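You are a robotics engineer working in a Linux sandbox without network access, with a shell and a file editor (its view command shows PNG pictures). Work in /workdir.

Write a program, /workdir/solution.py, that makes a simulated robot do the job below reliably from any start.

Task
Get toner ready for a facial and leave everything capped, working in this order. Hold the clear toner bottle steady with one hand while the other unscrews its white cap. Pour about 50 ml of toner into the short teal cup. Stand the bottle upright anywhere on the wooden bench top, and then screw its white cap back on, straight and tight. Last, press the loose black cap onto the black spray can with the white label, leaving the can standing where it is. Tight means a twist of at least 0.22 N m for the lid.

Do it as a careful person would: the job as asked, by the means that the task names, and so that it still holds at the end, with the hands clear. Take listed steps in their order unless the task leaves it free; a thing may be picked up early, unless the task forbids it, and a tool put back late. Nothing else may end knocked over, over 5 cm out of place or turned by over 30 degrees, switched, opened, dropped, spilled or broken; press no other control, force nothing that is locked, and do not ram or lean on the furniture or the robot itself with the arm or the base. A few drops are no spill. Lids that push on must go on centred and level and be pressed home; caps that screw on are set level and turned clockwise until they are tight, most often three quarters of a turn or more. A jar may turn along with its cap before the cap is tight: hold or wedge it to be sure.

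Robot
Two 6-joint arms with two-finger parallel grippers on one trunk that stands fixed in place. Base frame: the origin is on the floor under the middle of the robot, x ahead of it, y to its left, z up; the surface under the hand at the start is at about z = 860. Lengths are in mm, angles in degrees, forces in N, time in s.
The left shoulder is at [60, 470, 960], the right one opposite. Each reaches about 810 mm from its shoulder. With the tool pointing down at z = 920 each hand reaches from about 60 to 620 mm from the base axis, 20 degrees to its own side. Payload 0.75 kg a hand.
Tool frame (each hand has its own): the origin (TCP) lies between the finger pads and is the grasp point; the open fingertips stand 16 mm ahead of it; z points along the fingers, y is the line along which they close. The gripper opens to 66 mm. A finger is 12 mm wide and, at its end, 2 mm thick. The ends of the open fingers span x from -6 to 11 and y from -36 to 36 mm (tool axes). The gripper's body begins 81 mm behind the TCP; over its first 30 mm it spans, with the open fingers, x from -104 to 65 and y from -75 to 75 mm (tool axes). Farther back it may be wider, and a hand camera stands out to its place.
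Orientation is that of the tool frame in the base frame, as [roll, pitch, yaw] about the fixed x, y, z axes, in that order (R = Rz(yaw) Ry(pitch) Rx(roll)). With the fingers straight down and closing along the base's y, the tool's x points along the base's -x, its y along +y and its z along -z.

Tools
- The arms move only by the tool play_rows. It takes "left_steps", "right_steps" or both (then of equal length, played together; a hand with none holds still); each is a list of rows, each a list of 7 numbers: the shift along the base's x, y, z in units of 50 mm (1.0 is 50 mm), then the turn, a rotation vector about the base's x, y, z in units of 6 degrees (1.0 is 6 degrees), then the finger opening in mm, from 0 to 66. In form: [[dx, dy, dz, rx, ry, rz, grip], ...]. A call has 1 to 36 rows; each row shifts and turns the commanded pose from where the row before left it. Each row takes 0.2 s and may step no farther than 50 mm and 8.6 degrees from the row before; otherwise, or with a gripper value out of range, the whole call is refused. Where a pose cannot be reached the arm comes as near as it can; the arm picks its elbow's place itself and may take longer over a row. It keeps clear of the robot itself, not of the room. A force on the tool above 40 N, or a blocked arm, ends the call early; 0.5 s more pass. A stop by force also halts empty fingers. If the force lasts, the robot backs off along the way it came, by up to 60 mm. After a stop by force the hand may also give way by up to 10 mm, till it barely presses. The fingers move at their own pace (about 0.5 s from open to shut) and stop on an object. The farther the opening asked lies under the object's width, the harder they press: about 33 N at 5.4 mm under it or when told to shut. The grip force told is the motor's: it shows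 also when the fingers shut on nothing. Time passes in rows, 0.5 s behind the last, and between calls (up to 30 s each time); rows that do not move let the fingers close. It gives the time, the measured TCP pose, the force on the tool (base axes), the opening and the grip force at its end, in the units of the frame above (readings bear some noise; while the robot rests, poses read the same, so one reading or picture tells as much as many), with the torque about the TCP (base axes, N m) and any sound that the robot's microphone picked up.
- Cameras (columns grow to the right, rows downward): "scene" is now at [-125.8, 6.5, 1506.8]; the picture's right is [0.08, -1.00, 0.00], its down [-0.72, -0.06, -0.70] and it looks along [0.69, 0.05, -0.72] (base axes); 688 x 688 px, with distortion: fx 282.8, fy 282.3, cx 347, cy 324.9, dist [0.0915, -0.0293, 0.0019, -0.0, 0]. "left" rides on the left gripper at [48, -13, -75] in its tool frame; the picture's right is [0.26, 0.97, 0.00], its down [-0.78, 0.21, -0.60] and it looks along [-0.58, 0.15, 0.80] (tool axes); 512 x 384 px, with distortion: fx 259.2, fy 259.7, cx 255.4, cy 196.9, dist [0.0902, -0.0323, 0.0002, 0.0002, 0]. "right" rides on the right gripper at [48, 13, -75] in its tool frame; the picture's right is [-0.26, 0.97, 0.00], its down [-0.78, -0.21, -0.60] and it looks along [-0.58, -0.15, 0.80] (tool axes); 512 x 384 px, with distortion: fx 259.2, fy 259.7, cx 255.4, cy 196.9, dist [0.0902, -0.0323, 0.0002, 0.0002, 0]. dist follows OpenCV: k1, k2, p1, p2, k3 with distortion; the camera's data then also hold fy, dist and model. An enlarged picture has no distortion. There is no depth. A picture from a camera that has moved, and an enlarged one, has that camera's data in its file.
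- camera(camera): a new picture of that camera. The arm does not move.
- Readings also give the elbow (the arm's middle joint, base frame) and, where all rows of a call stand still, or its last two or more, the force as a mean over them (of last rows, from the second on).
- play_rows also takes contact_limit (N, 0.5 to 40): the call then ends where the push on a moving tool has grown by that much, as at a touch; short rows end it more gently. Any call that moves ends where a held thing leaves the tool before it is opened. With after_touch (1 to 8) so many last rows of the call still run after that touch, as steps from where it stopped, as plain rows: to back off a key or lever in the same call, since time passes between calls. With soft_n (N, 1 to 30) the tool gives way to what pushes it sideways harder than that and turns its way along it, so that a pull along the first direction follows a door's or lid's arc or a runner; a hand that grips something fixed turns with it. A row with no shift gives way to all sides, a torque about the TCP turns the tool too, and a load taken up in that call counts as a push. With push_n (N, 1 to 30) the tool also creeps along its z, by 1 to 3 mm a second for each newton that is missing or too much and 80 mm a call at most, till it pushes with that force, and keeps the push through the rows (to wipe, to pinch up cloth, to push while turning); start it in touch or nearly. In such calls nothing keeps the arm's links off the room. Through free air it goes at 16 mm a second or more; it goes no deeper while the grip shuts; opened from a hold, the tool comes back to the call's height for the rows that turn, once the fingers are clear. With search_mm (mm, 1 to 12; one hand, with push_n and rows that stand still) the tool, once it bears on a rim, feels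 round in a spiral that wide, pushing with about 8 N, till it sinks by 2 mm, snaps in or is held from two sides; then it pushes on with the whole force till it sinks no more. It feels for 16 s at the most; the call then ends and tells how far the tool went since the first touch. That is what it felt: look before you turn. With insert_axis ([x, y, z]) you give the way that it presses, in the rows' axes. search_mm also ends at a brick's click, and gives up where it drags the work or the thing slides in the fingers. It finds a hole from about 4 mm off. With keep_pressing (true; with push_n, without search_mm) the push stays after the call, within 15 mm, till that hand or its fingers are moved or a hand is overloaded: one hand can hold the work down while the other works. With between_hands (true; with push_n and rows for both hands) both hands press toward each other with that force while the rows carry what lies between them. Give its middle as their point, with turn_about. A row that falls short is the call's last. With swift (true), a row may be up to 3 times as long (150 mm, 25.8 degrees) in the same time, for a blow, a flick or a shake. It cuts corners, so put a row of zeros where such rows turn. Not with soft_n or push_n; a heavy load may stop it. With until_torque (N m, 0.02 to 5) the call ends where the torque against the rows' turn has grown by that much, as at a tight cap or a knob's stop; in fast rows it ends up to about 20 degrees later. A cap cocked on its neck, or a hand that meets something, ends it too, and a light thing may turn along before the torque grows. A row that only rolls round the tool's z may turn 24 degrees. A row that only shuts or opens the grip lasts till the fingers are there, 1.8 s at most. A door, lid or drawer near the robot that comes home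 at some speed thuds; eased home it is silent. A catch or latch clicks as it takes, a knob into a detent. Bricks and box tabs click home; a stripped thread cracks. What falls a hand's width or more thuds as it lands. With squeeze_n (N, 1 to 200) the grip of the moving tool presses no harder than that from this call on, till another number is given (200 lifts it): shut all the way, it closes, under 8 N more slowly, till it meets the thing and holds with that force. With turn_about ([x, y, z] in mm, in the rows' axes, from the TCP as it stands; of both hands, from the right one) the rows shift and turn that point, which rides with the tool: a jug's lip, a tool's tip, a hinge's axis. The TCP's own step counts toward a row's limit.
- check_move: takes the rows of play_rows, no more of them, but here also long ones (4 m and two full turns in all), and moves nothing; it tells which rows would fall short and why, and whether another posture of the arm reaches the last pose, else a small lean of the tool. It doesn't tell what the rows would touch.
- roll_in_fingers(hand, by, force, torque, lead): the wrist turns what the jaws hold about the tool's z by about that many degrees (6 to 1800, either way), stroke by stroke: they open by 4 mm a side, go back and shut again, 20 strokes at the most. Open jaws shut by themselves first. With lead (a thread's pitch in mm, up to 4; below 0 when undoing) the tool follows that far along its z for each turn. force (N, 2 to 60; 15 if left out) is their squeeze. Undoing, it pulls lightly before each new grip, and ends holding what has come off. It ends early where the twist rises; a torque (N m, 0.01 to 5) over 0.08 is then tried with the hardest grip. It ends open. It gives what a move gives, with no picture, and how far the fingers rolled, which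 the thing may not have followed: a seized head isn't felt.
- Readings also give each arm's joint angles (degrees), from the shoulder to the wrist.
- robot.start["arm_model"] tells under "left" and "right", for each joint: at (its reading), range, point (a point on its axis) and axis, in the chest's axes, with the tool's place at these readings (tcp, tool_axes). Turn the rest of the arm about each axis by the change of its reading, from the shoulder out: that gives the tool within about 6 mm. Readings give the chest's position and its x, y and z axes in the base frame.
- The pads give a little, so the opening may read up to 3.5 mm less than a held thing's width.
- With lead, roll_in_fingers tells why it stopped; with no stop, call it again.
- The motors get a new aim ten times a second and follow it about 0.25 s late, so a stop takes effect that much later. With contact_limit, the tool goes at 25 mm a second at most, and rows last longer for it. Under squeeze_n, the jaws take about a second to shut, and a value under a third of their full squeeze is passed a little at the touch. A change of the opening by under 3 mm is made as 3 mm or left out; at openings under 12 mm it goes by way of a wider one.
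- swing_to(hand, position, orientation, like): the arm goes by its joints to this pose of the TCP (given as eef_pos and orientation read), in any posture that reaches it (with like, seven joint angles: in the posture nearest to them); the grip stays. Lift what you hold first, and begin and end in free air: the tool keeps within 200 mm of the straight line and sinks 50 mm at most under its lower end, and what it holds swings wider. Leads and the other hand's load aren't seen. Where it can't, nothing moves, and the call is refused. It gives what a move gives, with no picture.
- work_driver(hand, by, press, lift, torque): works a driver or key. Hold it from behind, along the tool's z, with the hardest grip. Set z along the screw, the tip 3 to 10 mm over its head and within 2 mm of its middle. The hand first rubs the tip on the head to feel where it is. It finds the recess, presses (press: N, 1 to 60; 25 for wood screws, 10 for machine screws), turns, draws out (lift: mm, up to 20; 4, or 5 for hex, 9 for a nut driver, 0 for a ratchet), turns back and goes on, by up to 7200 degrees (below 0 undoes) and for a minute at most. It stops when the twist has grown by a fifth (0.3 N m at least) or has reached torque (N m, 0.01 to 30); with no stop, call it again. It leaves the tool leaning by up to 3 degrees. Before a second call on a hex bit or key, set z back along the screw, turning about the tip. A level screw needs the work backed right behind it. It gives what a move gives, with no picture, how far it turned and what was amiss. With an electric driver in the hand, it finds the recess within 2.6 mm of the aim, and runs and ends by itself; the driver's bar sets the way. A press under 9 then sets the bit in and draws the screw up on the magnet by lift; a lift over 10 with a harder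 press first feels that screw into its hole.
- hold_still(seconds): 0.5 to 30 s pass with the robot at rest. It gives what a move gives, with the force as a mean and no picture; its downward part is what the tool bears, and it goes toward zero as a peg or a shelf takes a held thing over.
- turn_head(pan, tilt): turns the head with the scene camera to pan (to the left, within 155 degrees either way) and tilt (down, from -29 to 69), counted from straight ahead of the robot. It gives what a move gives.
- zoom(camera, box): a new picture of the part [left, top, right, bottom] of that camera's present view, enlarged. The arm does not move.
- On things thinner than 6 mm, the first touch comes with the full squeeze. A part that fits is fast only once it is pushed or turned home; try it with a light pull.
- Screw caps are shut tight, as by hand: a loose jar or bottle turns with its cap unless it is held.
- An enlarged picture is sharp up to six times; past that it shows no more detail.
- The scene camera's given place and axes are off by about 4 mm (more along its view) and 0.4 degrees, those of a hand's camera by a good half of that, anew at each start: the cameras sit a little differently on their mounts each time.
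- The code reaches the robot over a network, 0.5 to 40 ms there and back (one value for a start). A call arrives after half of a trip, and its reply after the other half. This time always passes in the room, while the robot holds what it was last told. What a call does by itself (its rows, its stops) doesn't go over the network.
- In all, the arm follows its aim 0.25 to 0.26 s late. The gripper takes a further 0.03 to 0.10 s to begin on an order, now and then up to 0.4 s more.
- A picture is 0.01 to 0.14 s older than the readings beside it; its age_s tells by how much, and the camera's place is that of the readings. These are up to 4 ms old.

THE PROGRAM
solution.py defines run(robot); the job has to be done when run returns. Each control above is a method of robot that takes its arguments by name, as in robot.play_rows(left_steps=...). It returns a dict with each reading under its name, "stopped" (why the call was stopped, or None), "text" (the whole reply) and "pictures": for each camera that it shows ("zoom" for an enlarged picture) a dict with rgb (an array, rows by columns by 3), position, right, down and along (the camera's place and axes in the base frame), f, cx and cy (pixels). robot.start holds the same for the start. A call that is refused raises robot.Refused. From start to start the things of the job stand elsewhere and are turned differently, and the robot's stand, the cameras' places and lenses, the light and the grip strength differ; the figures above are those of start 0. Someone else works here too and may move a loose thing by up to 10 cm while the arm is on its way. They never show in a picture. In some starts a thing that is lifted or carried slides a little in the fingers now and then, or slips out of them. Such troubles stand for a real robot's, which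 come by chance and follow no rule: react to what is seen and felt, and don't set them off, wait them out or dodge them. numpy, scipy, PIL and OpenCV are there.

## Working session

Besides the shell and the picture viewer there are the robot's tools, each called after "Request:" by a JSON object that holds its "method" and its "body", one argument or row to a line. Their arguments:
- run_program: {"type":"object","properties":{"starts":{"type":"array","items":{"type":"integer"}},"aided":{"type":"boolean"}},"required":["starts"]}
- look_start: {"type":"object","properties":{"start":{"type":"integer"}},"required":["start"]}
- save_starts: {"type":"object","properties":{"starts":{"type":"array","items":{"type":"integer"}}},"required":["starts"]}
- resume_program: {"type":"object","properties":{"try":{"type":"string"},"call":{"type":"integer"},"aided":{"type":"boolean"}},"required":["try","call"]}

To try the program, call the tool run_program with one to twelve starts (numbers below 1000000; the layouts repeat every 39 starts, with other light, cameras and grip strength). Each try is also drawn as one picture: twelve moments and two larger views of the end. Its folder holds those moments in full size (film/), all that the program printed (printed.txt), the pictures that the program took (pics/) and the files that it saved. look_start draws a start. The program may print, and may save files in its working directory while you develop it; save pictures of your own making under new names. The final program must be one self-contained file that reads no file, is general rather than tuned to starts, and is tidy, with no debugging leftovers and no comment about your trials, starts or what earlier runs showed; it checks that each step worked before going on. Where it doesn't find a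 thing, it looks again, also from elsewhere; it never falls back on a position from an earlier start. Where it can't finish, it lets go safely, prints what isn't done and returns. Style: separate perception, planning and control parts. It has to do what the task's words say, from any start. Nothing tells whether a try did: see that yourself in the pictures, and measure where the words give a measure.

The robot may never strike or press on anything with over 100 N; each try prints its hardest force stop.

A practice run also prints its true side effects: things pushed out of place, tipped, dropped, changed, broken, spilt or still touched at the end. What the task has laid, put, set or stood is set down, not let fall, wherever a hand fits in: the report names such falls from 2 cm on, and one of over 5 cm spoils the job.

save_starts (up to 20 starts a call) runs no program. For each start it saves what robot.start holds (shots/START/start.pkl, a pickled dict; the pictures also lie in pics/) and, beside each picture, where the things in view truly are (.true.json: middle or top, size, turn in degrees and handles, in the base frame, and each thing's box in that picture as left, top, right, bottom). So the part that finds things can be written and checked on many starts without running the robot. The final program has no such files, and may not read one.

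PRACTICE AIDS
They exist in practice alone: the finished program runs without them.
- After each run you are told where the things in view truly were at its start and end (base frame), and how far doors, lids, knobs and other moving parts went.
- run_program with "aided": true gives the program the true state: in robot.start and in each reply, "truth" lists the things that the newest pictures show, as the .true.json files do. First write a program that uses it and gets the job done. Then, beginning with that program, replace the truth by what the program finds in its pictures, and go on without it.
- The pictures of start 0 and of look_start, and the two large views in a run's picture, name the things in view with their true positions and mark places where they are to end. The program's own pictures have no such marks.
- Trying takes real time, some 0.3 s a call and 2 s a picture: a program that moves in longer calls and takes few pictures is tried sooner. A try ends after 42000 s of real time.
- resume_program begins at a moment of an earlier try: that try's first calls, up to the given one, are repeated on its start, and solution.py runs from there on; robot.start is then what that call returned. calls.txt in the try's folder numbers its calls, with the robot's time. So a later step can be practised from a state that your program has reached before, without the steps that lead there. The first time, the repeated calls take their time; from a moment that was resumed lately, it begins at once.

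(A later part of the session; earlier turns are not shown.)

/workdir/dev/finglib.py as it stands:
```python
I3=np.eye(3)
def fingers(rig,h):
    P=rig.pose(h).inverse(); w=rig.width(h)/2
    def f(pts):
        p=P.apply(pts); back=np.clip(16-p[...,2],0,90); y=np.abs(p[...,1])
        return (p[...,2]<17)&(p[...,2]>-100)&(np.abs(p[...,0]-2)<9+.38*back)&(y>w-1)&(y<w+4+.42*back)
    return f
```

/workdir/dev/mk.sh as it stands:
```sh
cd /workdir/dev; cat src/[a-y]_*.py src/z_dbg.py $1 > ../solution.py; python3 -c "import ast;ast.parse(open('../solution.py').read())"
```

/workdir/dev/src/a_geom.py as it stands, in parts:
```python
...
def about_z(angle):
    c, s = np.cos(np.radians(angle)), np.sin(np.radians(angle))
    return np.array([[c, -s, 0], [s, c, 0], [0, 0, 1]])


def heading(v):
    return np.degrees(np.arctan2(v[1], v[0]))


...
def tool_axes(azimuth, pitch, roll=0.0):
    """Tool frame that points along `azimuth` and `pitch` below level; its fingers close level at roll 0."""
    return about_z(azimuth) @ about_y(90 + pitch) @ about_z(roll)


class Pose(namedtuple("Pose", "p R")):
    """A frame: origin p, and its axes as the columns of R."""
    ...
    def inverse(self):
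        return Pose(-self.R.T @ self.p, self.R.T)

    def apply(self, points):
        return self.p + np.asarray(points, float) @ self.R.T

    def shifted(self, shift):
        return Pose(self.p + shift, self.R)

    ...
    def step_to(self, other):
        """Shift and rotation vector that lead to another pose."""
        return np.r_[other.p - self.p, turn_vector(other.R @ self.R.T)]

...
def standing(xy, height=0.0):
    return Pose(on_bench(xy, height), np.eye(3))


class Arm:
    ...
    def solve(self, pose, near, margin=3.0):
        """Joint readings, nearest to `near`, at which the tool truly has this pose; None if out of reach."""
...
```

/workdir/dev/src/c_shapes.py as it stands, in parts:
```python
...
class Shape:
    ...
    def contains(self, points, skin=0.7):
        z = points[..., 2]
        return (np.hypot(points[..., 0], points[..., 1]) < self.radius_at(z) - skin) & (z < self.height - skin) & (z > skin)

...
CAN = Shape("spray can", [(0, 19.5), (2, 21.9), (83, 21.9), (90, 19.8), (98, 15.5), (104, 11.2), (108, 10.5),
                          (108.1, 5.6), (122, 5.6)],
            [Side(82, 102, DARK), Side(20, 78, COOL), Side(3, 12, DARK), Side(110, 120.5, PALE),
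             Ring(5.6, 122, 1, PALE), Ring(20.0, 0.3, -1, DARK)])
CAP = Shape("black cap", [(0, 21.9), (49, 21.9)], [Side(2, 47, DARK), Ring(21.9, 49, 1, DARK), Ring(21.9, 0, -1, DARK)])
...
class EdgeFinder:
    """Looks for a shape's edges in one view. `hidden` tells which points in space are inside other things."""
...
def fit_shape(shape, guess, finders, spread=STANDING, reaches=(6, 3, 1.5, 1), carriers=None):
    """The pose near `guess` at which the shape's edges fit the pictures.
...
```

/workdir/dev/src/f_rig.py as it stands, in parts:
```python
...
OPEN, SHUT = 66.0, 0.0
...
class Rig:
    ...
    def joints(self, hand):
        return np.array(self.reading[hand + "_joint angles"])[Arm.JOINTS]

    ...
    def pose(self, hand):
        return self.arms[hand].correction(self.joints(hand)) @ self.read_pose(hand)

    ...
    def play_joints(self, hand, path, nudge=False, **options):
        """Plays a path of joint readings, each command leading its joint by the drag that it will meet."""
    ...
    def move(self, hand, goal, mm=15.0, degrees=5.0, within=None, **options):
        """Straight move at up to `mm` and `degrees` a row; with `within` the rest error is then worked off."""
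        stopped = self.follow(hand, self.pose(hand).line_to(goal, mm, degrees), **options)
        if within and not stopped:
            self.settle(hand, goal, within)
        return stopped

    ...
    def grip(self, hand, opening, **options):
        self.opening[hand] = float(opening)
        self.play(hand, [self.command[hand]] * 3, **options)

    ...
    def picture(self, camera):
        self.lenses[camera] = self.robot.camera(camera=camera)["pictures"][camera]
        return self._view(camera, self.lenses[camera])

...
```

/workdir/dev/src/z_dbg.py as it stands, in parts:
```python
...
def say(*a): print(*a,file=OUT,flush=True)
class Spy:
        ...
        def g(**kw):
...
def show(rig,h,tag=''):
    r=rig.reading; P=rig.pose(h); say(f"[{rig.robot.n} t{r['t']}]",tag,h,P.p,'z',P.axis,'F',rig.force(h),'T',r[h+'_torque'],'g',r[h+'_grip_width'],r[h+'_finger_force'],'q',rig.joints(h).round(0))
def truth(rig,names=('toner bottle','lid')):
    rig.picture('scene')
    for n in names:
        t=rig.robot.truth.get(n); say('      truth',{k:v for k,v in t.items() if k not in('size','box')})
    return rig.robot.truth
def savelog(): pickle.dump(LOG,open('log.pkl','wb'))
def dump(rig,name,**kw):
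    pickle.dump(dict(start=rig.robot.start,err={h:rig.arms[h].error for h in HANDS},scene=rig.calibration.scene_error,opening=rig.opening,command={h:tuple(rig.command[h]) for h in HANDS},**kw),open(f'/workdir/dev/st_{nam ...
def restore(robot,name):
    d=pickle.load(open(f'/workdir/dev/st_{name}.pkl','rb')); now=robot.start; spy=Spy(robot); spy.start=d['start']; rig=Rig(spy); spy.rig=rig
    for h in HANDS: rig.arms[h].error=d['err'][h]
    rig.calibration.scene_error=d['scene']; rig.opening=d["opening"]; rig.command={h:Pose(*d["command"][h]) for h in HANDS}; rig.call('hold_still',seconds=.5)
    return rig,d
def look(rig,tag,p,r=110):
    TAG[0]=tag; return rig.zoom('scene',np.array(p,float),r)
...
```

```bash
cd /workdir/dev; sed -n '1,/^def run/p' e14.py | sed '$d' > finglib.py; cat finglib.py > e16.py; cat >> e16.py <<'E'
def run(robot):
    rig,d=restore(robot,'cal0'); T=d['T']; A=rig.arms['right']; N=('deodorant can','deodorant can cap'); h='right'
    try:
        c=np.array(T[N[1]]['centre']); v=look(rig,'cap',c,50); f=fit_shape(CAP,standing(c),[EdgeFinder(v)],reaches=(12,6,3,1.5,1)); say('cap',f.pose.p,f.support); P=f.pose
        c=np.array(T[N[0]]['centre']); v2=look(rig,'can',c,70); f=fit_shape(CAN,standing(c),[EdgeFinder(v2)],reaches=(12,6,3,1.5,1)); say('can',f.pose.p,f.support); K=f.pose
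        az=heading(P.p-A.shoulder); R=tool_axes(az,48); G=Pose(P.p+[0,0,34],R)
        pre=G.shifted([0,0,70]); q=A.solve(pre.shifted([0,0,100]),np.array([45,0,100,0,30,0])); say(q)
        rig.play_joints(h,list(np.linspace(rig.joints(h),q,14)[1:])); rig.move(h,pre); TAG[0]='pre'; z=rig.picture(h)
        f=fit_shape(CAP,P,[EdgeFinder(z,fingers(rig,h))]); say('cap by hand',f.pose.p,f.support)
        rig.move(h,G,mm=8,within=1); rig.grip(h,SHUT); show(rig,h,'shut'); truth(rig,N); g=rig.pose(h).inverse()@P; look(rig,'shut',G.p,60); rig.picture(h)
        rig.move(h,G.shifted([0,0,150]),mm=12); show(rig,h,'up')
        def over(z): return Pose(K.p+[0,0,z],about_z(heading(K.p-A.shoulder)-az))@g.inverse()
        rig.move(h,over(150),mm=20); rig.move(h,over(130),mm=8,within=1); truth(rig,N); s=look(rig,'over',K.p+[0,0,110],80); z=rig.picture(h); Pn=rig.pose(h)
        for vs in([s],[z],[s,z]):
            f=fit_shape(CAP,g,[EdgeFinder(x,fingers(rig,h)) for x in vs],spread=(4,4,4,4,4),carriers=[Pn]*len(vs),reaches=(4,2,1.5,1)); say('inhand',g.step_to(f.pose),f.support,f.count)
            fg=fingers(rig,h); f=fit_shape(CAN,K,[EdgeFinder(x,lambda p:fg(p)|CAP.contains((Pn@g).inverse().apply(p),-1)) for x in vs]); say('can',f.pose.p,f.support,f.count)
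        dump(rig,'can0',T=T,g=tuple(g),K=tuple(K),az=az); say('can at',rig.robot.n)
        for z in (105,96,92,89,86,83,80,77,74,71,68):
            rig.move(h,over(z),mm=4); show(rig,h,f'z{z}'); say(over(z).step_to(rig.pose(h))); truth(rig,N); 
            if z in(96,86,74,68): look(rig,f'z{z}',K.p+[0,0,90],60)
            if rig.pose(h).p[2]-over(z).p[2]>11: break
        rig.grip(h,OPEN); rig.move(h,rig.pose(h).shifted([0,0,70])); truth(rig,N); look(rig,'end',K.p+[0,0,90],60); rig.picture(h)
    finally: savelog()
E
sh mk.sh e16.py
```

```text
(no output)
```

Request:
{"method": "resume_program", "body": {
  "try": "014_start0",
  "call": 55,
  "aided": true
}}

```text
start 0: the program ran to its end; ended at 110 s after 45 calls; force stops 0; side effects: none; picture: runs/021_start0/film.png
truly, at the start (base frame, mm): toner bottle middle [351.0, 89.0, 929.0], turned -66.0 degrees; mixing cup middle [410.0, 291.0, 895.0], turned -123.0 degrees; care bench top top [660.0, 70.0, 860.0], turned -90.0 degrees; deodorant can middle [512.0, -11.0, 921.0], turned 147.0 degrees; lid middle [351.0, 89.0, 992.0], turned -66.0 degrees; deodorant can cap middle [380.0, -200.0, 884.0], turned -90.0 degrees; measuring jug middle [596.0, 123.0, 920.0], turned -80.0 degrees; rinsing beaker middle [610.0, -20.0, 910.0], turned -90.0 degrees; battery middle [650.0, 169.0, 885.0], turned -90.0 degrees; battery middle [650.0, 201.0, 885.0], turned -90.0 degrees; wax spatula middle [600.0, -165.0, 861.0], turned -94.0 degrees; battery middle [650.0, 233.0, 885.0], turned -90.0 degrees; battery middle [650.0, 265.0, 885.0], turned -90.0 degrees
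truly, at the end (base frame, mm): toner bottle middle [351.0, 89.0, 929.0], turned -66.0 degrees; mixing cup middle [410.0, 291.0, 895.0], turned -123.0 degrees; deodorant can middle [510.0, -10.0, 921.0], turned 147.0 degrees; deodorant can cap middle [510.0, -10.0, 976.0], turned -76.0 degrees; rinsing beaker middle [610.0, -20.0, 910.0], turned -90.0 degrees; lid middle [351.0, 89.0, 992.0], turned -66.0 degrees; measuring jug middle [596.0, 123.0, 920.0], turned -80.0 degrees; wax pot middle [692.0, -56.0, 898.0], turned -110.0 degrees; wax spatula middle [600.0, -165.0, 861.0], turned -94.0 degrees; battery middle [650.0, 169.0, 885.0], turned -90.0 degrees; battery middle [650.0, 201.0, 885.0], turned -90.0 degrees; blush brush middle [639.0, -245.0, 874.0], turned -85.0 degrees; battery middle [650.0, 233.0, 885.0], turned -90.0 degrees; wax warmer dial middle [785.0, -90.0, 894.0], turned to 0.0 degrees (shut 0.0, open 180.0); battery middle [650.0, 265.0, 885.0], turned -90.0 degrees; powder brush middle [640.0, -326.0, 874.0], turned -85.0 degrees
truly, parts that move: wax warmer dial turns from 0 (shut) to 180 (open) degrees: 0 at the start, 0 to 0 on the way, 0 at the end; right bench top drawer slides from 0 (shut) to 343 (open) mm: 0 at the start, 0 to 0 on the way, 0 at the end; electric toothbrush head turns from 0 (shut) to 360 (open) degrees: -0 at the start, -0 to -0 on the way, -0 at the end; electric toothbrush button slides from 0 (shut) to 3 (open) mm: -0 at the start, -0 to -0 on the way, -0 at the end
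```

```bash
cd /workdir/dev; cat ../runs/021*/dbg.txt | sed "s/'name': //"; python3 lg.py 21
```

```text
cap [ 388.65 -199.69  860.  ] 1.0
can [518.81 -10.01 860.  ] 0.9437302118394433
[ 38.17 -11.93 112.12   2.95  40.63  -4.35]
cap by hand [ 386.9  -200.44  860.  ] 0.9387755102040817
[9 t86.7] shut right [ 387.56 -200.04  892.32] z [ 0.52  0.43 -0.74] F [1.1  0.84 6.61] T [-0.37, 0.3, 0.02] g 41.9 32.9 q [ 38.   4. 132.   0.   5.  -2.]
      truth {'deodorant can', 'centre': [512.0, -11.0, 921.0], 'yaw': 147.0, 'tilt': 0, 'foot_top_z': [860.0, 982.0]}
      truth {'deodorant can cap', 'centre': [380.0, -200.0, 885.0], 'yaw': -90.0, 'tilt': 0, 'foot_top_z': [860.0, 909.0]}
[13 t90.0] up right [ 387.21 -200.44 1044.47] z [ 0.52  0.43 -0.74] F [-0.4  1.5 -8.4] T [0.13, -0.24, 0.0] g 41.9 32.5 q [ 38. -11. 115.   3.  37.  -4.]
      truth {'deodorant can', 'centre': [512.0, -11.0, 921.0], 'yaw': 147.0, 'tilt': 0, 'foot_top_z': [860.0, 982.0]}
      truth {'deodorant can cap', 'centre': [509.0, -12.0, 1015.0], 'yaw': -84.0, 'tilt': 1, 'foot_top_z': [990.0, 1040.0]}
inhand [ 0.6   0.67  0.25  0.08  0.86 -0.07] 0.8789762589666577 24
can [518.98 -10.21 860.  ] 0.8474697830596407 138
inhand [ 0.56  1.56  0.4   0.46 -0.39 -0.42] 0.6891251107985358 107
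can [517.6  -11.53 860.  ] 0.8823529411764706 17
inhand [ 0.95  1.47 -0.55  0.42  0.91 -0.38] 0.6998577603250362 131
can [518.69 -10.27 860.  ] 0.859030650251655 155
can at 24
[25 t100.9] z105 right [518.03 -11.55 998.02] z [ 0.47  0.47 -0.74] F [2.2 3.2 6.9] T [-0.18, 0.3, 0.03] g 41.9 32.6 q [44. 34. 62.  3. 45. -4.]
[ 0.27 -1.08  0.7   0.02 -0.01 -0.2 ]
      truth {'deodorant can', 'centre': [512.0, -11.0, 921.0], 'yaw': 147.0, 'tilt': 0, 'foot_top_z': [860.0, 982.0]}
      truth {'deodorant can cap', 'centre': [510.0, -12.0, 990.0], 'yaw': -85.0, 'tilt': 0, 'foot_top_z': [966.0, 1015.0]}
[27 t102.0] z96 right [518.03  -9.58 988.81] z [ 0.47  0.47 -0.74] F [3.5 2.6 5.9] T [-0.16, 0.31, 0.01] g 41.9 33.2 q [44. 34. 63.  3. 44. -4.]
[ 0.27  0.89  0.5   0.08  0.05 -0.06]
      truth {'deodorant can', 'centre': [512.0, -11.0, 921.0], 'yaw': 147.0, 'tilt': 0, 'foot_top_z': [860.0, 982.0]}
      truth {'deodorant can cap', 'centre': [510.0, -10.0, 981.0], 'yaw': -84.0, 'tilt': 0, 'foot_top_z': [956.0, 1005.0]}
[30 t103.1] z92 right [518.76 -10.45 984.86] z [ 0.47  0.48 -0.74] F [5.9 5.9 5.5] T [-0.29, 0.3, 0.03] g 41.9 32.8 q [44. 34. 63.  3. 43. -5.]
[ 1.    0.02  0.55  0.19  0.05 -0.06]
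      truth {'deodorant can', 'centre': [511.0, -10.0, 921.0], 'yaw': 147.0, 'tilt': 0, 'foot_top_z': [860.0, 982.0]}
      truth {'deodorant can cap', 'centre': [511.0, -10.0, 977.0], 'yaw': -84.0, 'tilt': 0, 'foot_top_z': [953.0, 1002.0]}
[32 t103.9] z89 right [518.71 -10.02 983.69] z [ 0.47  0.48 -0.74] F [5.7 5.3 6.4] T [-0.15, 0.27, 0.05] g 41.9 33.1 q [44. 34. 64.  3. 43. -5.]
[ 0.95  0.45  2.37  0.34 -0.09  0.06]
      truth {'deodorant can', 'centre': [510.0, -10.0, 921.0], 'yaw': 147.0, 'tilt': 0, 'foot_top_z': [860.0, 982.0]}
      truth {'deodorant can cap', 'centre': [510.0, -10.0, 976.0], 'yaw': -84.0, 'tilt': 0, 'foot_top_z': [952.0, 1001.0]}
[34 t104.8] z86 right [519.28  -9.23 983.73] z [ 0.48  0.48 -0.73] F [ 8.6  7.1 11.3] T [-0.26, 0.19, 0.04] g 41.9 32.9 q [44. 34. 64.  3. 41. -4.]
[ 1.52  1.24  5.41  0.77 -0.67  0.  ]
      truth {'deodorant can', 'centre': [510.0, -10.0, 921.0], 'yaw': 147.0, 'tilt': 0, 'foot_top_z': [860.0, 982.0]}
      truth {'deodorant can cap', 'centre': [511.0, -9.0, 976.0], 'yaw': -84.0, 'tilt': 1, 'foot_top_z': [951.0, 1001.0]}
[37 t106.1] z83 right [519.24  -9.12 983.64] z [ 0.48  0.49 -0.73] F [ 1.8  0.9 10.3] T [0.17, -0.15, 0.01] g 41.9 33.1 q [44. 34. 64.  3. 41. -4.]
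[ 1.48  1.35  8.32  0.85 -0.73  0.01]
      truth {'deodorant can', 'centre': [511.0, -10.0, 921.0], 'yaw': 147.0, 'tilt': 0, 'foot_top_z': [860.0, 982.0]}
      truth {'deodorant can cap', 'centre': [511.0, -9.0, 976.0], 'yaw': -84.0, 'tilt': 1, 'foot_top_z': [951.0, 1001.0]}
[39 t107.3] z80 right [519.79  -8.2  983.84] z [ 0.49  0.49 -0.72] F [ 1.1 -0.4  9.3] T [-0.01, 0.05, 0.0] g 41.9 32.7 q [44. 34. 65.  3. 40. -4.]
[ 2.04  2.27 11.52  1.2  -1.24  0.03]
      truth {'deodorant can', 'centre': [511.0, -9.0, 921.0], 'yaw': 147.0, 'tilt': 1, 'foot_top_z': [860.0, 983.0]}
      truth {'deodorant can cap', 'centre': [512.0, -8.0, 976.0], 'yaw': -84.0, 'tilt': 2, 'foot_top_z': [951.0, 1001.0]}
      truth {'deodorant can', 'centre': [510.0, -10.0, 921.0], 'yaw': 147.0, 'tilt': 0, 'foot_top_z': [860.0, 982.0]}
      truth {'deodorant can cap', 'centre': [510.0, -10.0, 976.0], 'yaw': -76.0, 'tilt': 0, 'foot_top_z': [952.0, 1001.0]}
0:scene_zoom:2:cap 1:scene_zoom:3:can 2:right:6:pre 3:scene:10:pre 4:scene_zoom:11:shut 5:right:12:shut 6:scene:22:shut 7:scene_zoom:23:over 8:right:24:over 9:scene:26:over 10:scene:28:over 11:scene_zoom:29:z96 12:scene:31:z96 13:scene:33:z96 14:scene:35:z96 15:scene_zoom:36:z86 16:scene:38:z86 17:scene:40:z86 18:scene:43:z86 19:scene_zoom:44:end 20:right:45:end
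```

```bash
cd /workdir/dev; ls -la . src; cat src/a_geom.py
```

```text
.:
total 33044
drwxr-xr-x 3 agent agent    4096 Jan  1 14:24 .
drwxr-xr-x 7 agent agent    4096 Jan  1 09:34 ..
-rw-r--r-- 1 agent agent     277 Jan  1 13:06 aimlib.py
-rw-r--r-- 1 agent agent    1405 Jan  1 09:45 cam.py
-rw-r--r-- 1 agent agent    1660 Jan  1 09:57 dv.py
-rw-r--r-- 1 agent agent    1062 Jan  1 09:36 e1.py
-rw-r--r-- 1 agent agent    3249 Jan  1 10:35 e10.py
-rw-r--r-- 1 agent agent    2782 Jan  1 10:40 e11.py
-rw-r--r-- 1 agent agent    2574 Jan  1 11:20 e12.py
-rw-r--r-- 1 agent agent    1075 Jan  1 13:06 e13.py
-rw-r--r-- 1 agent agent    3767 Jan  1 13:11 e14.py
-rw-r--r-- 1 agent agent    1155 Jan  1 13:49 e15.py
-rw-r--r-- 1 agent agent    2560 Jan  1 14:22 e16.py
-rw-r--r-- 1 agent agent    1422 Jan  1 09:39 e2.py
-rw-r--r-- 1 agent agent    2221 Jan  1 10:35 e3.py
-rw-r--r-- 1 agent agent     990 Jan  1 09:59 e4.py
-rw-r--r-- 1 agent agent    1209 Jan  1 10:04 e5.py
-rw-r--r-- 1 agent agent     932 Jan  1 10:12 e6.py
-rw-r--r-- 1 agent agent    2037 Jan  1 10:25 e7.py
-rw-r--r-- 1 agent agent    1603 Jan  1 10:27 e8.py
-rw-r--r-- 1 agent agent    1422 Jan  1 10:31 e9.py
-rw-r--r-- 1 agent agent     285 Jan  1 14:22 finglib.py
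-rw-r--r-- 1 agent agent  448961 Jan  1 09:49 hull.npy
-rw-r--r-- 1 agent agent    1206 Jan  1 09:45 lg.py
-rw-r--r-- 1 agent agent    4923 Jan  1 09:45 lib0.py
-rw-r--r-- 1 agent agent 2514924 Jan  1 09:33 m0.png
-rw-r--r-- 1 agent agent 2491405 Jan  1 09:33 m12.png
-rw-r--r-- 1 agent agent 2480322 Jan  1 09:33 m24.png
-rw-r--r-- 1 agent agent  666870 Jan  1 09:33 m36.png
-rw-r--r-- 1 agent agent     135 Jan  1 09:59 mk.sh
-rw-r--r-- 1 agent agent     662 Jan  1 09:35 mont.py
-rw-r--r-- 1 agent agent    1002 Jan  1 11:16 pourlib.py
-rw-r--r-- 1 agent agent    4756 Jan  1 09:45 reg.py
drwxr-xr-x 2 agent agent    4096 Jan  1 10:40 src
-rw-r--r-- 1 agent agent 2611743 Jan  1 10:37 st_cal0.pkl
-rw-r--r-- 1 agent agent 2612160 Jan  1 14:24 st_can0.pkl
-rw-r--r-- 1 agent agent 2612463 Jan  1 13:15 st_half0.pkl
-rw-r--r-- 1 agent agent 2612131 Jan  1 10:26 st_held0.pkl
-rw-r--r-- 1 agent agent 2612451 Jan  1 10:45 st_off0.pkl
-rw-r--r-- 1 agent agent 2612412 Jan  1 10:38 st_oncap0.pkl
-rw-r--r-- 1 agent agent 2612463 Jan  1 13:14 st_over0.pkl
-rw-r--r-- 1 agent agent 2612454 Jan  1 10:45 st_tilt0.pkl
-rw-r--r-- 1 agent agent     594 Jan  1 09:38 t1.py
-rw-r--r-- 1 agent agent     448 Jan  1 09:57 t10.py
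-rw-r--r-- 1 agent agent     978 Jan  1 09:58 t11.py
-rw-r--r-- 1 agent agent    1029 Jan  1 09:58 t12.py
-rw-r--r-- 1 agent agent    1288 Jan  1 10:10 t13.py
-rw-r--r-- 1 agent agent     973 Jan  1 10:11 t14.py
-rw-r--r-- 1 agent agent     275 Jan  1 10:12 t15.py
-rw-r--r-- 1 agent agent    1550 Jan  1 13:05 t16.py
-rw-r--r-- 1 agent agent     954 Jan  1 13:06 t17.py
-rw-r--r-- 1 agent agent    1516 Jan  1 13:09 t18.py
-rw-r--r-- 1 agent agent    1627 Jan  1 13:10 t19.py
-rw-r--r-- 1 agent agent     628 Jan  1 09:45 t2.py
-rw-r--r-- 1 agent agent     372 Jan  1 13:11 t20.py
-rw-r--r-- 1 agent agent     343 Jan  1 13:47 t21.py
-rw-r--r-- 1 agent agent     794 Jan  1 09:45 t3.py
-rw-r--r-- 1 agent agent    1672 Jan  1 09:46 t4.py
-rw-r--r-- 1 agent agent    1840 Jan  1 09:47 t5.py
-rw-r--r-- 1 agent agent    2586 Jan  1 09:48 t6.py
-rw-r--r-- 1 agent agent    1687 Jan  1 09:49 t7.py
-rw-r--r-- 1 agent agent     869 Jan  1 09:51 t8.py
-rw-r--r-- 1 agent agent     589 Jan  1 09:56 t9.py
-rw-r--r-- 1 agent agent  151474 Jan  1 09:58 ties0.pkl
-rw-r--r-- 1 agent agent     307 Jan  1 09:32 truth.py
-rw-r--r-- 1 agent agent 1207966 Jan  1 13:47 v.png
-rw-r--r-- 1 agent agent 2742763 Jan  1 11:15 v1.png

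src:
total 56
drwxr-xr-x 2 agent agent  4096 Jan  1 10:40 .
drwxr-xr-x 3 agent agent  4096 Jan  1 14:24 ..
-rw-r--r-- 1 agent agent 10825 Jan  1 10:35 a_geom.py
-rw-r--r-- 1 agent agent  9238 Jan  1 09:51 b_bench.py
-rw-r--r-- 1 agent agent  8674 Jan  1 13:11 c_shapes.py
-rw-r--r-- 1 agent agent  6609 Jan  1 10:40 f_rig.py
-rw-r--r-- 1 agent agent  3638 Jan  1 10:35 z_dbg.py
"""Toner for a facial: uncap the bottle, pour 50 ml, recap it, then cap the spray can.

Parts: geometry, perception, planning, control, and the job itself.
Lengths are in mm, angles in degrees, and all poses are in the robot's base frame.
"""
from collections import namedtuple

import cv2
import numpy as np
from scipy import ndimage
from scipy.optimize import brentq, least_squares
from scipy.spatial.transform import Rotation

BENCH_Z = 860.0
UP = np.array([0.0, 0.0, 1.0])
HANDS = ("left", "right")


class Trouble(Exception):
    """A step did not work out."""


# ======================================================================================
# Geometry
# ======================================================================================

def unit(v):
    v = np.asarray(v, float)
    return v / np.linalg.norm(v, axis=-1, keepdims=True)


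def turn(vector):
    """Rotation matrix of a rotation vector in degrees."""
    return cv2.Rodrigues(np.radians(np.asarray(vector, float)))[0]


def turn_vector(matrix):
    return Rotation.from_matrix(matrix).as_rotvec(degrees=True)


def turn_between(a, b):
    """The smallest rotation that takes direction a to direction b."""
    axis = np.cross(a, b)
    return turn(axis / (np.linalg.norm(axis) + 1e-12) * angle_between(a, b))


def angle_between(a, b):
    return np.degrees(np.arctan2(np.linalg.norm(np.cross(a, b)), np.dot(a, b)))


def about_y(angle):
    c, s = np.cos(np.radians(angle)), np.sin(np.radians(angle))
    return np.array([[c, 0, s], [0, 1, 0], [-s, 0, c]])


def about_z(angle):
    c, s = np.cos(np.radians(angle)), np.sin(np.radians(angle))
    return np.array([[c, -s, 0], [s, c, 0], [0, 0, 1]])


def heading(v):
    return np.degrees(np.arctan2(v[1], v[0]))


def on_bench(xy, height=0.0):
    return np.array([xy[0], xy[1], BENCH_Z + height])


def tool_axes(azimuth, pitch, roll=0.0):
    """Tool frame that points along `azimuth` and `pitch` below level; its fingers close level at roll 0."""
    return about_z(azimuth) @ about_y(90 + pitch) @ about_z(roll)


class Pose(namedtuple("Pose", "p R")):
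    """A frame: origin p, and its axes as the columns of R."""

    def __matmul__(self, other):
        return Pose(self.p + self.R @ other.p, self.R @ other.R)

    def inverse(self):
        return Pose(-self.R.T @ self.p, self.R.T)

    def apply(self, points):
        return self.p + np.asarray(points, float) @ self.R.T

    def shifted(self, shift):
        return Pose(self.p + shift, self.R)

    def turned(self, rotation, pivot):
        return Pose(pivot + rotation @ (self.p - pivot), rotation @ self.R)

    def step_to(self, other):
        """Shift and rotation vector that lead to another pose."""
        return np.r_[other.p - self.p, turn_vector(other.R @ self.R.T)]

    def gap_to(self, other):
        step = self.step_to(other)
        return np.linalg.norm(step[:3]), np.linalg.norm(step[3:])

    def line_to(self, other, mm=20.0, degrees=5.0):
        """Evenly spaced poses on the straight way to another pose, that one included."""
        step, gap = self.step_to(other), self.gap_to(other)
        n = int(max(1, np.ceil(gap[0] / mm), np.ceil(gap[1] / degrees)))
        return [Pose(self.p + step[:3] * k / n, turn(step[3:] * k / n) @ self.R) for k in range(1, n + 1)]

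    @property
    def axis(self):
        return self.R[:, 2]


def small_motion(x):
    return Pose(np.asarray(x[:3], float), turn(x[3:6]))


def standing(xy, height=0.0):
    return Pose(on_bench(xy, height), np.eye(3))


class Arm:
    """Kinematics of one arm. `error` holds what calibration finds: joint zeros, base, camera mount."""

    JOINTS = [0, 1, 3, 4, 5, 6]
    ERROR_SPREAD = np.r_[1.5, 1.0, 1.0, 3.0, 3.0, 3.0, [1.5] * 3, [0.4] * 3, [2.3] * 3, [0.25] * 3]

    def __init__(self, start, hand):
        model = start["arm_model"][hand]
        points = np.array(model["point"])[self.JOINTS]
        at = np.array(model["at"])[self.JOINTS]
        upper = points[2] - points[1]
        self.hand = hand
        self.side = 1.0 if hand == "left" else -1.0
        self.sign = np.array([-self.side, 1, 1, -self.side, 1, -self.side])
        self.limits = np.array(model["range"])[self.JOINTS]
        self.shoulder = np.array(start["chest position"]) + points[1] @ np.array(start["chest axes"])
        self.upper = np.linalg.norm(upper)
        self.fore = np.linalg.norm(points[4] - points[2])
        self.tool = np.linalg.norm(np.array(model["tcp"]) - points[4])
        outward = about_z(self.sign[0] * at[0])[:, 0]
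        self.crank = np.degrees(np.arctan2(upper @ outward, upper[2])) - at[1]
        self.error = np.zeros(18)

    def chain(self, q):
        """Tool pose, elbow and wrist of an arm without errors."""
        q = q * self.sign
        swivel = about_z(q[0])
        forearm = swivel @ about_y(q[1] + q[2])
        elbow = self.shoulder + self.upper * (swivel @ about_y(q[1] + self.crank))[:, 2]
        wrist = elbow + self.fore * forearm[:, 2]
        axes = forearm @ about_z(q[3]) @ about_y(q[4]) @ about_z(q[5])
        return Pose(wrist + self.tool * axes[:, 2], axes), elbow, wrist

    def read_pose(self, q):
        return self.chain(q)[0]

    def unread(self, read_pose, near):
        """The joints, close to `near`, that are read as this pose."""
        return least_squares(lambda q: np.r_[self.read_pose(q).step_to(read_pose) * [1, 1, 1, 5, 5, 5], 0.1 * (q - near)],
                             near, max_nfev=4).x

    def _base(self, error):
        motion = small_motion(error[6:12])
        return Pose(motion.p + self.shoulder - motion.R @ self.shoulder, motion.R)

    def true_pose(self, q, error=None):
        error = self.error if error is None else error
        return self._base(error) @ self.read_pose(q + error[:6])

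    def correction(self, q, error=None):
        """The motion that takes the tool from where it is read to where it truly is."""
        return self.true_pose(q, error) @ self.read_pose(q).inverse()

    def camera_pose(self, q, given, error=None):
        error = self.error if error is None else error
        return self.correction(q, error) @ given @ small_motion(error[12:])

    def drag(self, q):
        """By how much a joint's command leads it, against friction and weight, as it turns down and up."""
        pose, elbow, wrist = self.chain(q)
        outward = about_z(self.sign[0] * q[0])[:, 0]
        load = outward @ (0.0083 * (elbow - self.shoulder) + 0.011 * (wrist - self.shoulder) + 0.62 * pose.axis)
        droop = 0.62 * np.cross(UP, pose.axis) @ (pose.R @ about_z(-self.sign[5] * q[5]))[:, 1]
        low = [-0.15, -0.5 - 0.28 * load, -0.75, -0.12, -0.1 - 0.7 * max(droop, 0), -0.08]
        high = [0.12, 0.25 - 0.085 * load, -0.03, 0.12, 0.05 - 0.4 * droop, 0.08]
        return np.array(low), np.array(high)

    def solve(self, pose, near, margin=3.0):
        """Joint readings, nearest to `near`, at which the tool truly has this pose; None if out of reach."""
        pose = self._base(self.error).inverse() @ pose
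        wrist = pose.p - self.tool * pose.axis - self.shoulder
        reach = np.linalg.norm(wrist)
        if not 120 < reach < self.upper + self.fore - 3:
            return None
        rise = np.degrees(np.arctan2(np.hypot(wrist[0], wrist[1]), wrist[2]))
        at_shoulder = np.degrees(np.arccos((self.upper ** 2 + reach ** 2 - self.fore ** 2) / (2 * self.upper * reach)))
        at_wrist = np.degrees(np.arccos((self.fore ** 2 + reach ** 2 - self.upper ** 2) / (2 * self.fore * reach)))
        swivel, lift = heading(wrist), rise - at_shoulder - self.crank
        m = (about_z(swivel) @ about_y(rise + at_wrist)).T @ pose.R
        bend = np.degrees(np.arccos(np.clip(m[2, 2], -1, 1)))
        options = []
        for s in (1, -1):
            q = np.array([swivel, lift, rise + at_wrist - lift, heading(s * m[:2, 2]), s * bend,
                          heading([-s * m[2, 0], s * m[2, 1]])]) * self.sign - self.error[:6]
            if np.all(q > self.limits[:, 0] + margin) and np.all(q < self.limits[:, 1] - margin):
                options.append(q)
        return min(options, key=lambda q: np.abs(q - near).sum()) if options else None

    def trace(self, poses, start, jump=30.0):
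        """Joint readings along a path, or None where it leaves the reach or the posture."""
        path = [start]
        for pose in poses:
            q = self.solve(pose, path[-1], margin=1.0)
            if q is None or np.abs(q - path[-1]).max() > jump:
                return None
            path.append(q)
        return path[1:]


class View:
    """A picture and the pose of its camera (x right, y down, z along)."""

    def __init__(self, picture, pose=None):
        self.picture = picture
        self.rgb = picture["rgb"]
        self.size = np.array(self.rgb.shape[1::-1])
        self.focal = np.array([picture["f"], picture.get("fy", picture["f"])])
        self.centre = np.array([picture["cx"], picture["cy"]])
        self.dist = np.array(picture.get("dist", np.zeros(5)), float)
        u, _, vt = np.linalg.svd(np.column_stack([picture["right"], picture["down"], picture["along"]]))
        self.given = Pose(np.array(picture["position"], float), u @ vt)
        self.pose = self.given if pose is None else pose

    def at(self, pose):
        return View(self.picture, pose)

    def project(self, points):
        d = (np.asarray(points, float) - self.pose.p) @ self.pose.R
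        depth = np.maximum(d[..., 2], 1e-3)
        x, y = d[..., 0] / depth, d[..., 1] / depth
        k1, k2, p1, p2 = self.dist[:4]
        r2 = np.minimum(x * x + y * y, 3.0)
        gain = 1 + r2 * (k1 + r2 * k2)
        bent = [x * gain + 2 * p1 * x * y + p2 * (r2 + 2 * x * x), y * gain + p1 * (r2 + 2 * y * y) + 2 * p2 * x * y]
        return np.stack(bent, -1) * self.focal + self.centre

    def inside(self, pixels, border=1.0):
        return np.all((pixels > border) & (pixels < self.size - 1 - border), axis=-1)

    def rays(self, pixels):
        pixels = np.asarray(pixels, float)
        matrix = np.array([[self.focal[0], 0, self.centre[0]], [0, self.focal[1], self.centre[1]], [0, 0, 1]])
        flat = cv2.undistortPoints(pixels.reshape(-1, 1, 2), matrix, self.dist).reshape(pixels.shape)
        return unit(np.concatenate([flat, np.ones(pixels.shape[:-1] + (1,))], -1) @ self.pose.R.T)

    def sample(self, points, image=None):
        """The image's values at a 2-d array of points in space, and which of them lie in the picture."""
        pixels = np.clip(self.project(points), -1e4, 1e4).astype(np.float32)
        values = cv2.remap(self.rgb if image is None else image, pixels[..., 0], pixels[..., 1], cv2.INTER_LINEAR)
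        return values, self.inside(pixels)


def meet_level(origin, rays, z):
    return origin + rays * ((z - origin[2]) / rays[..., 2:])
```

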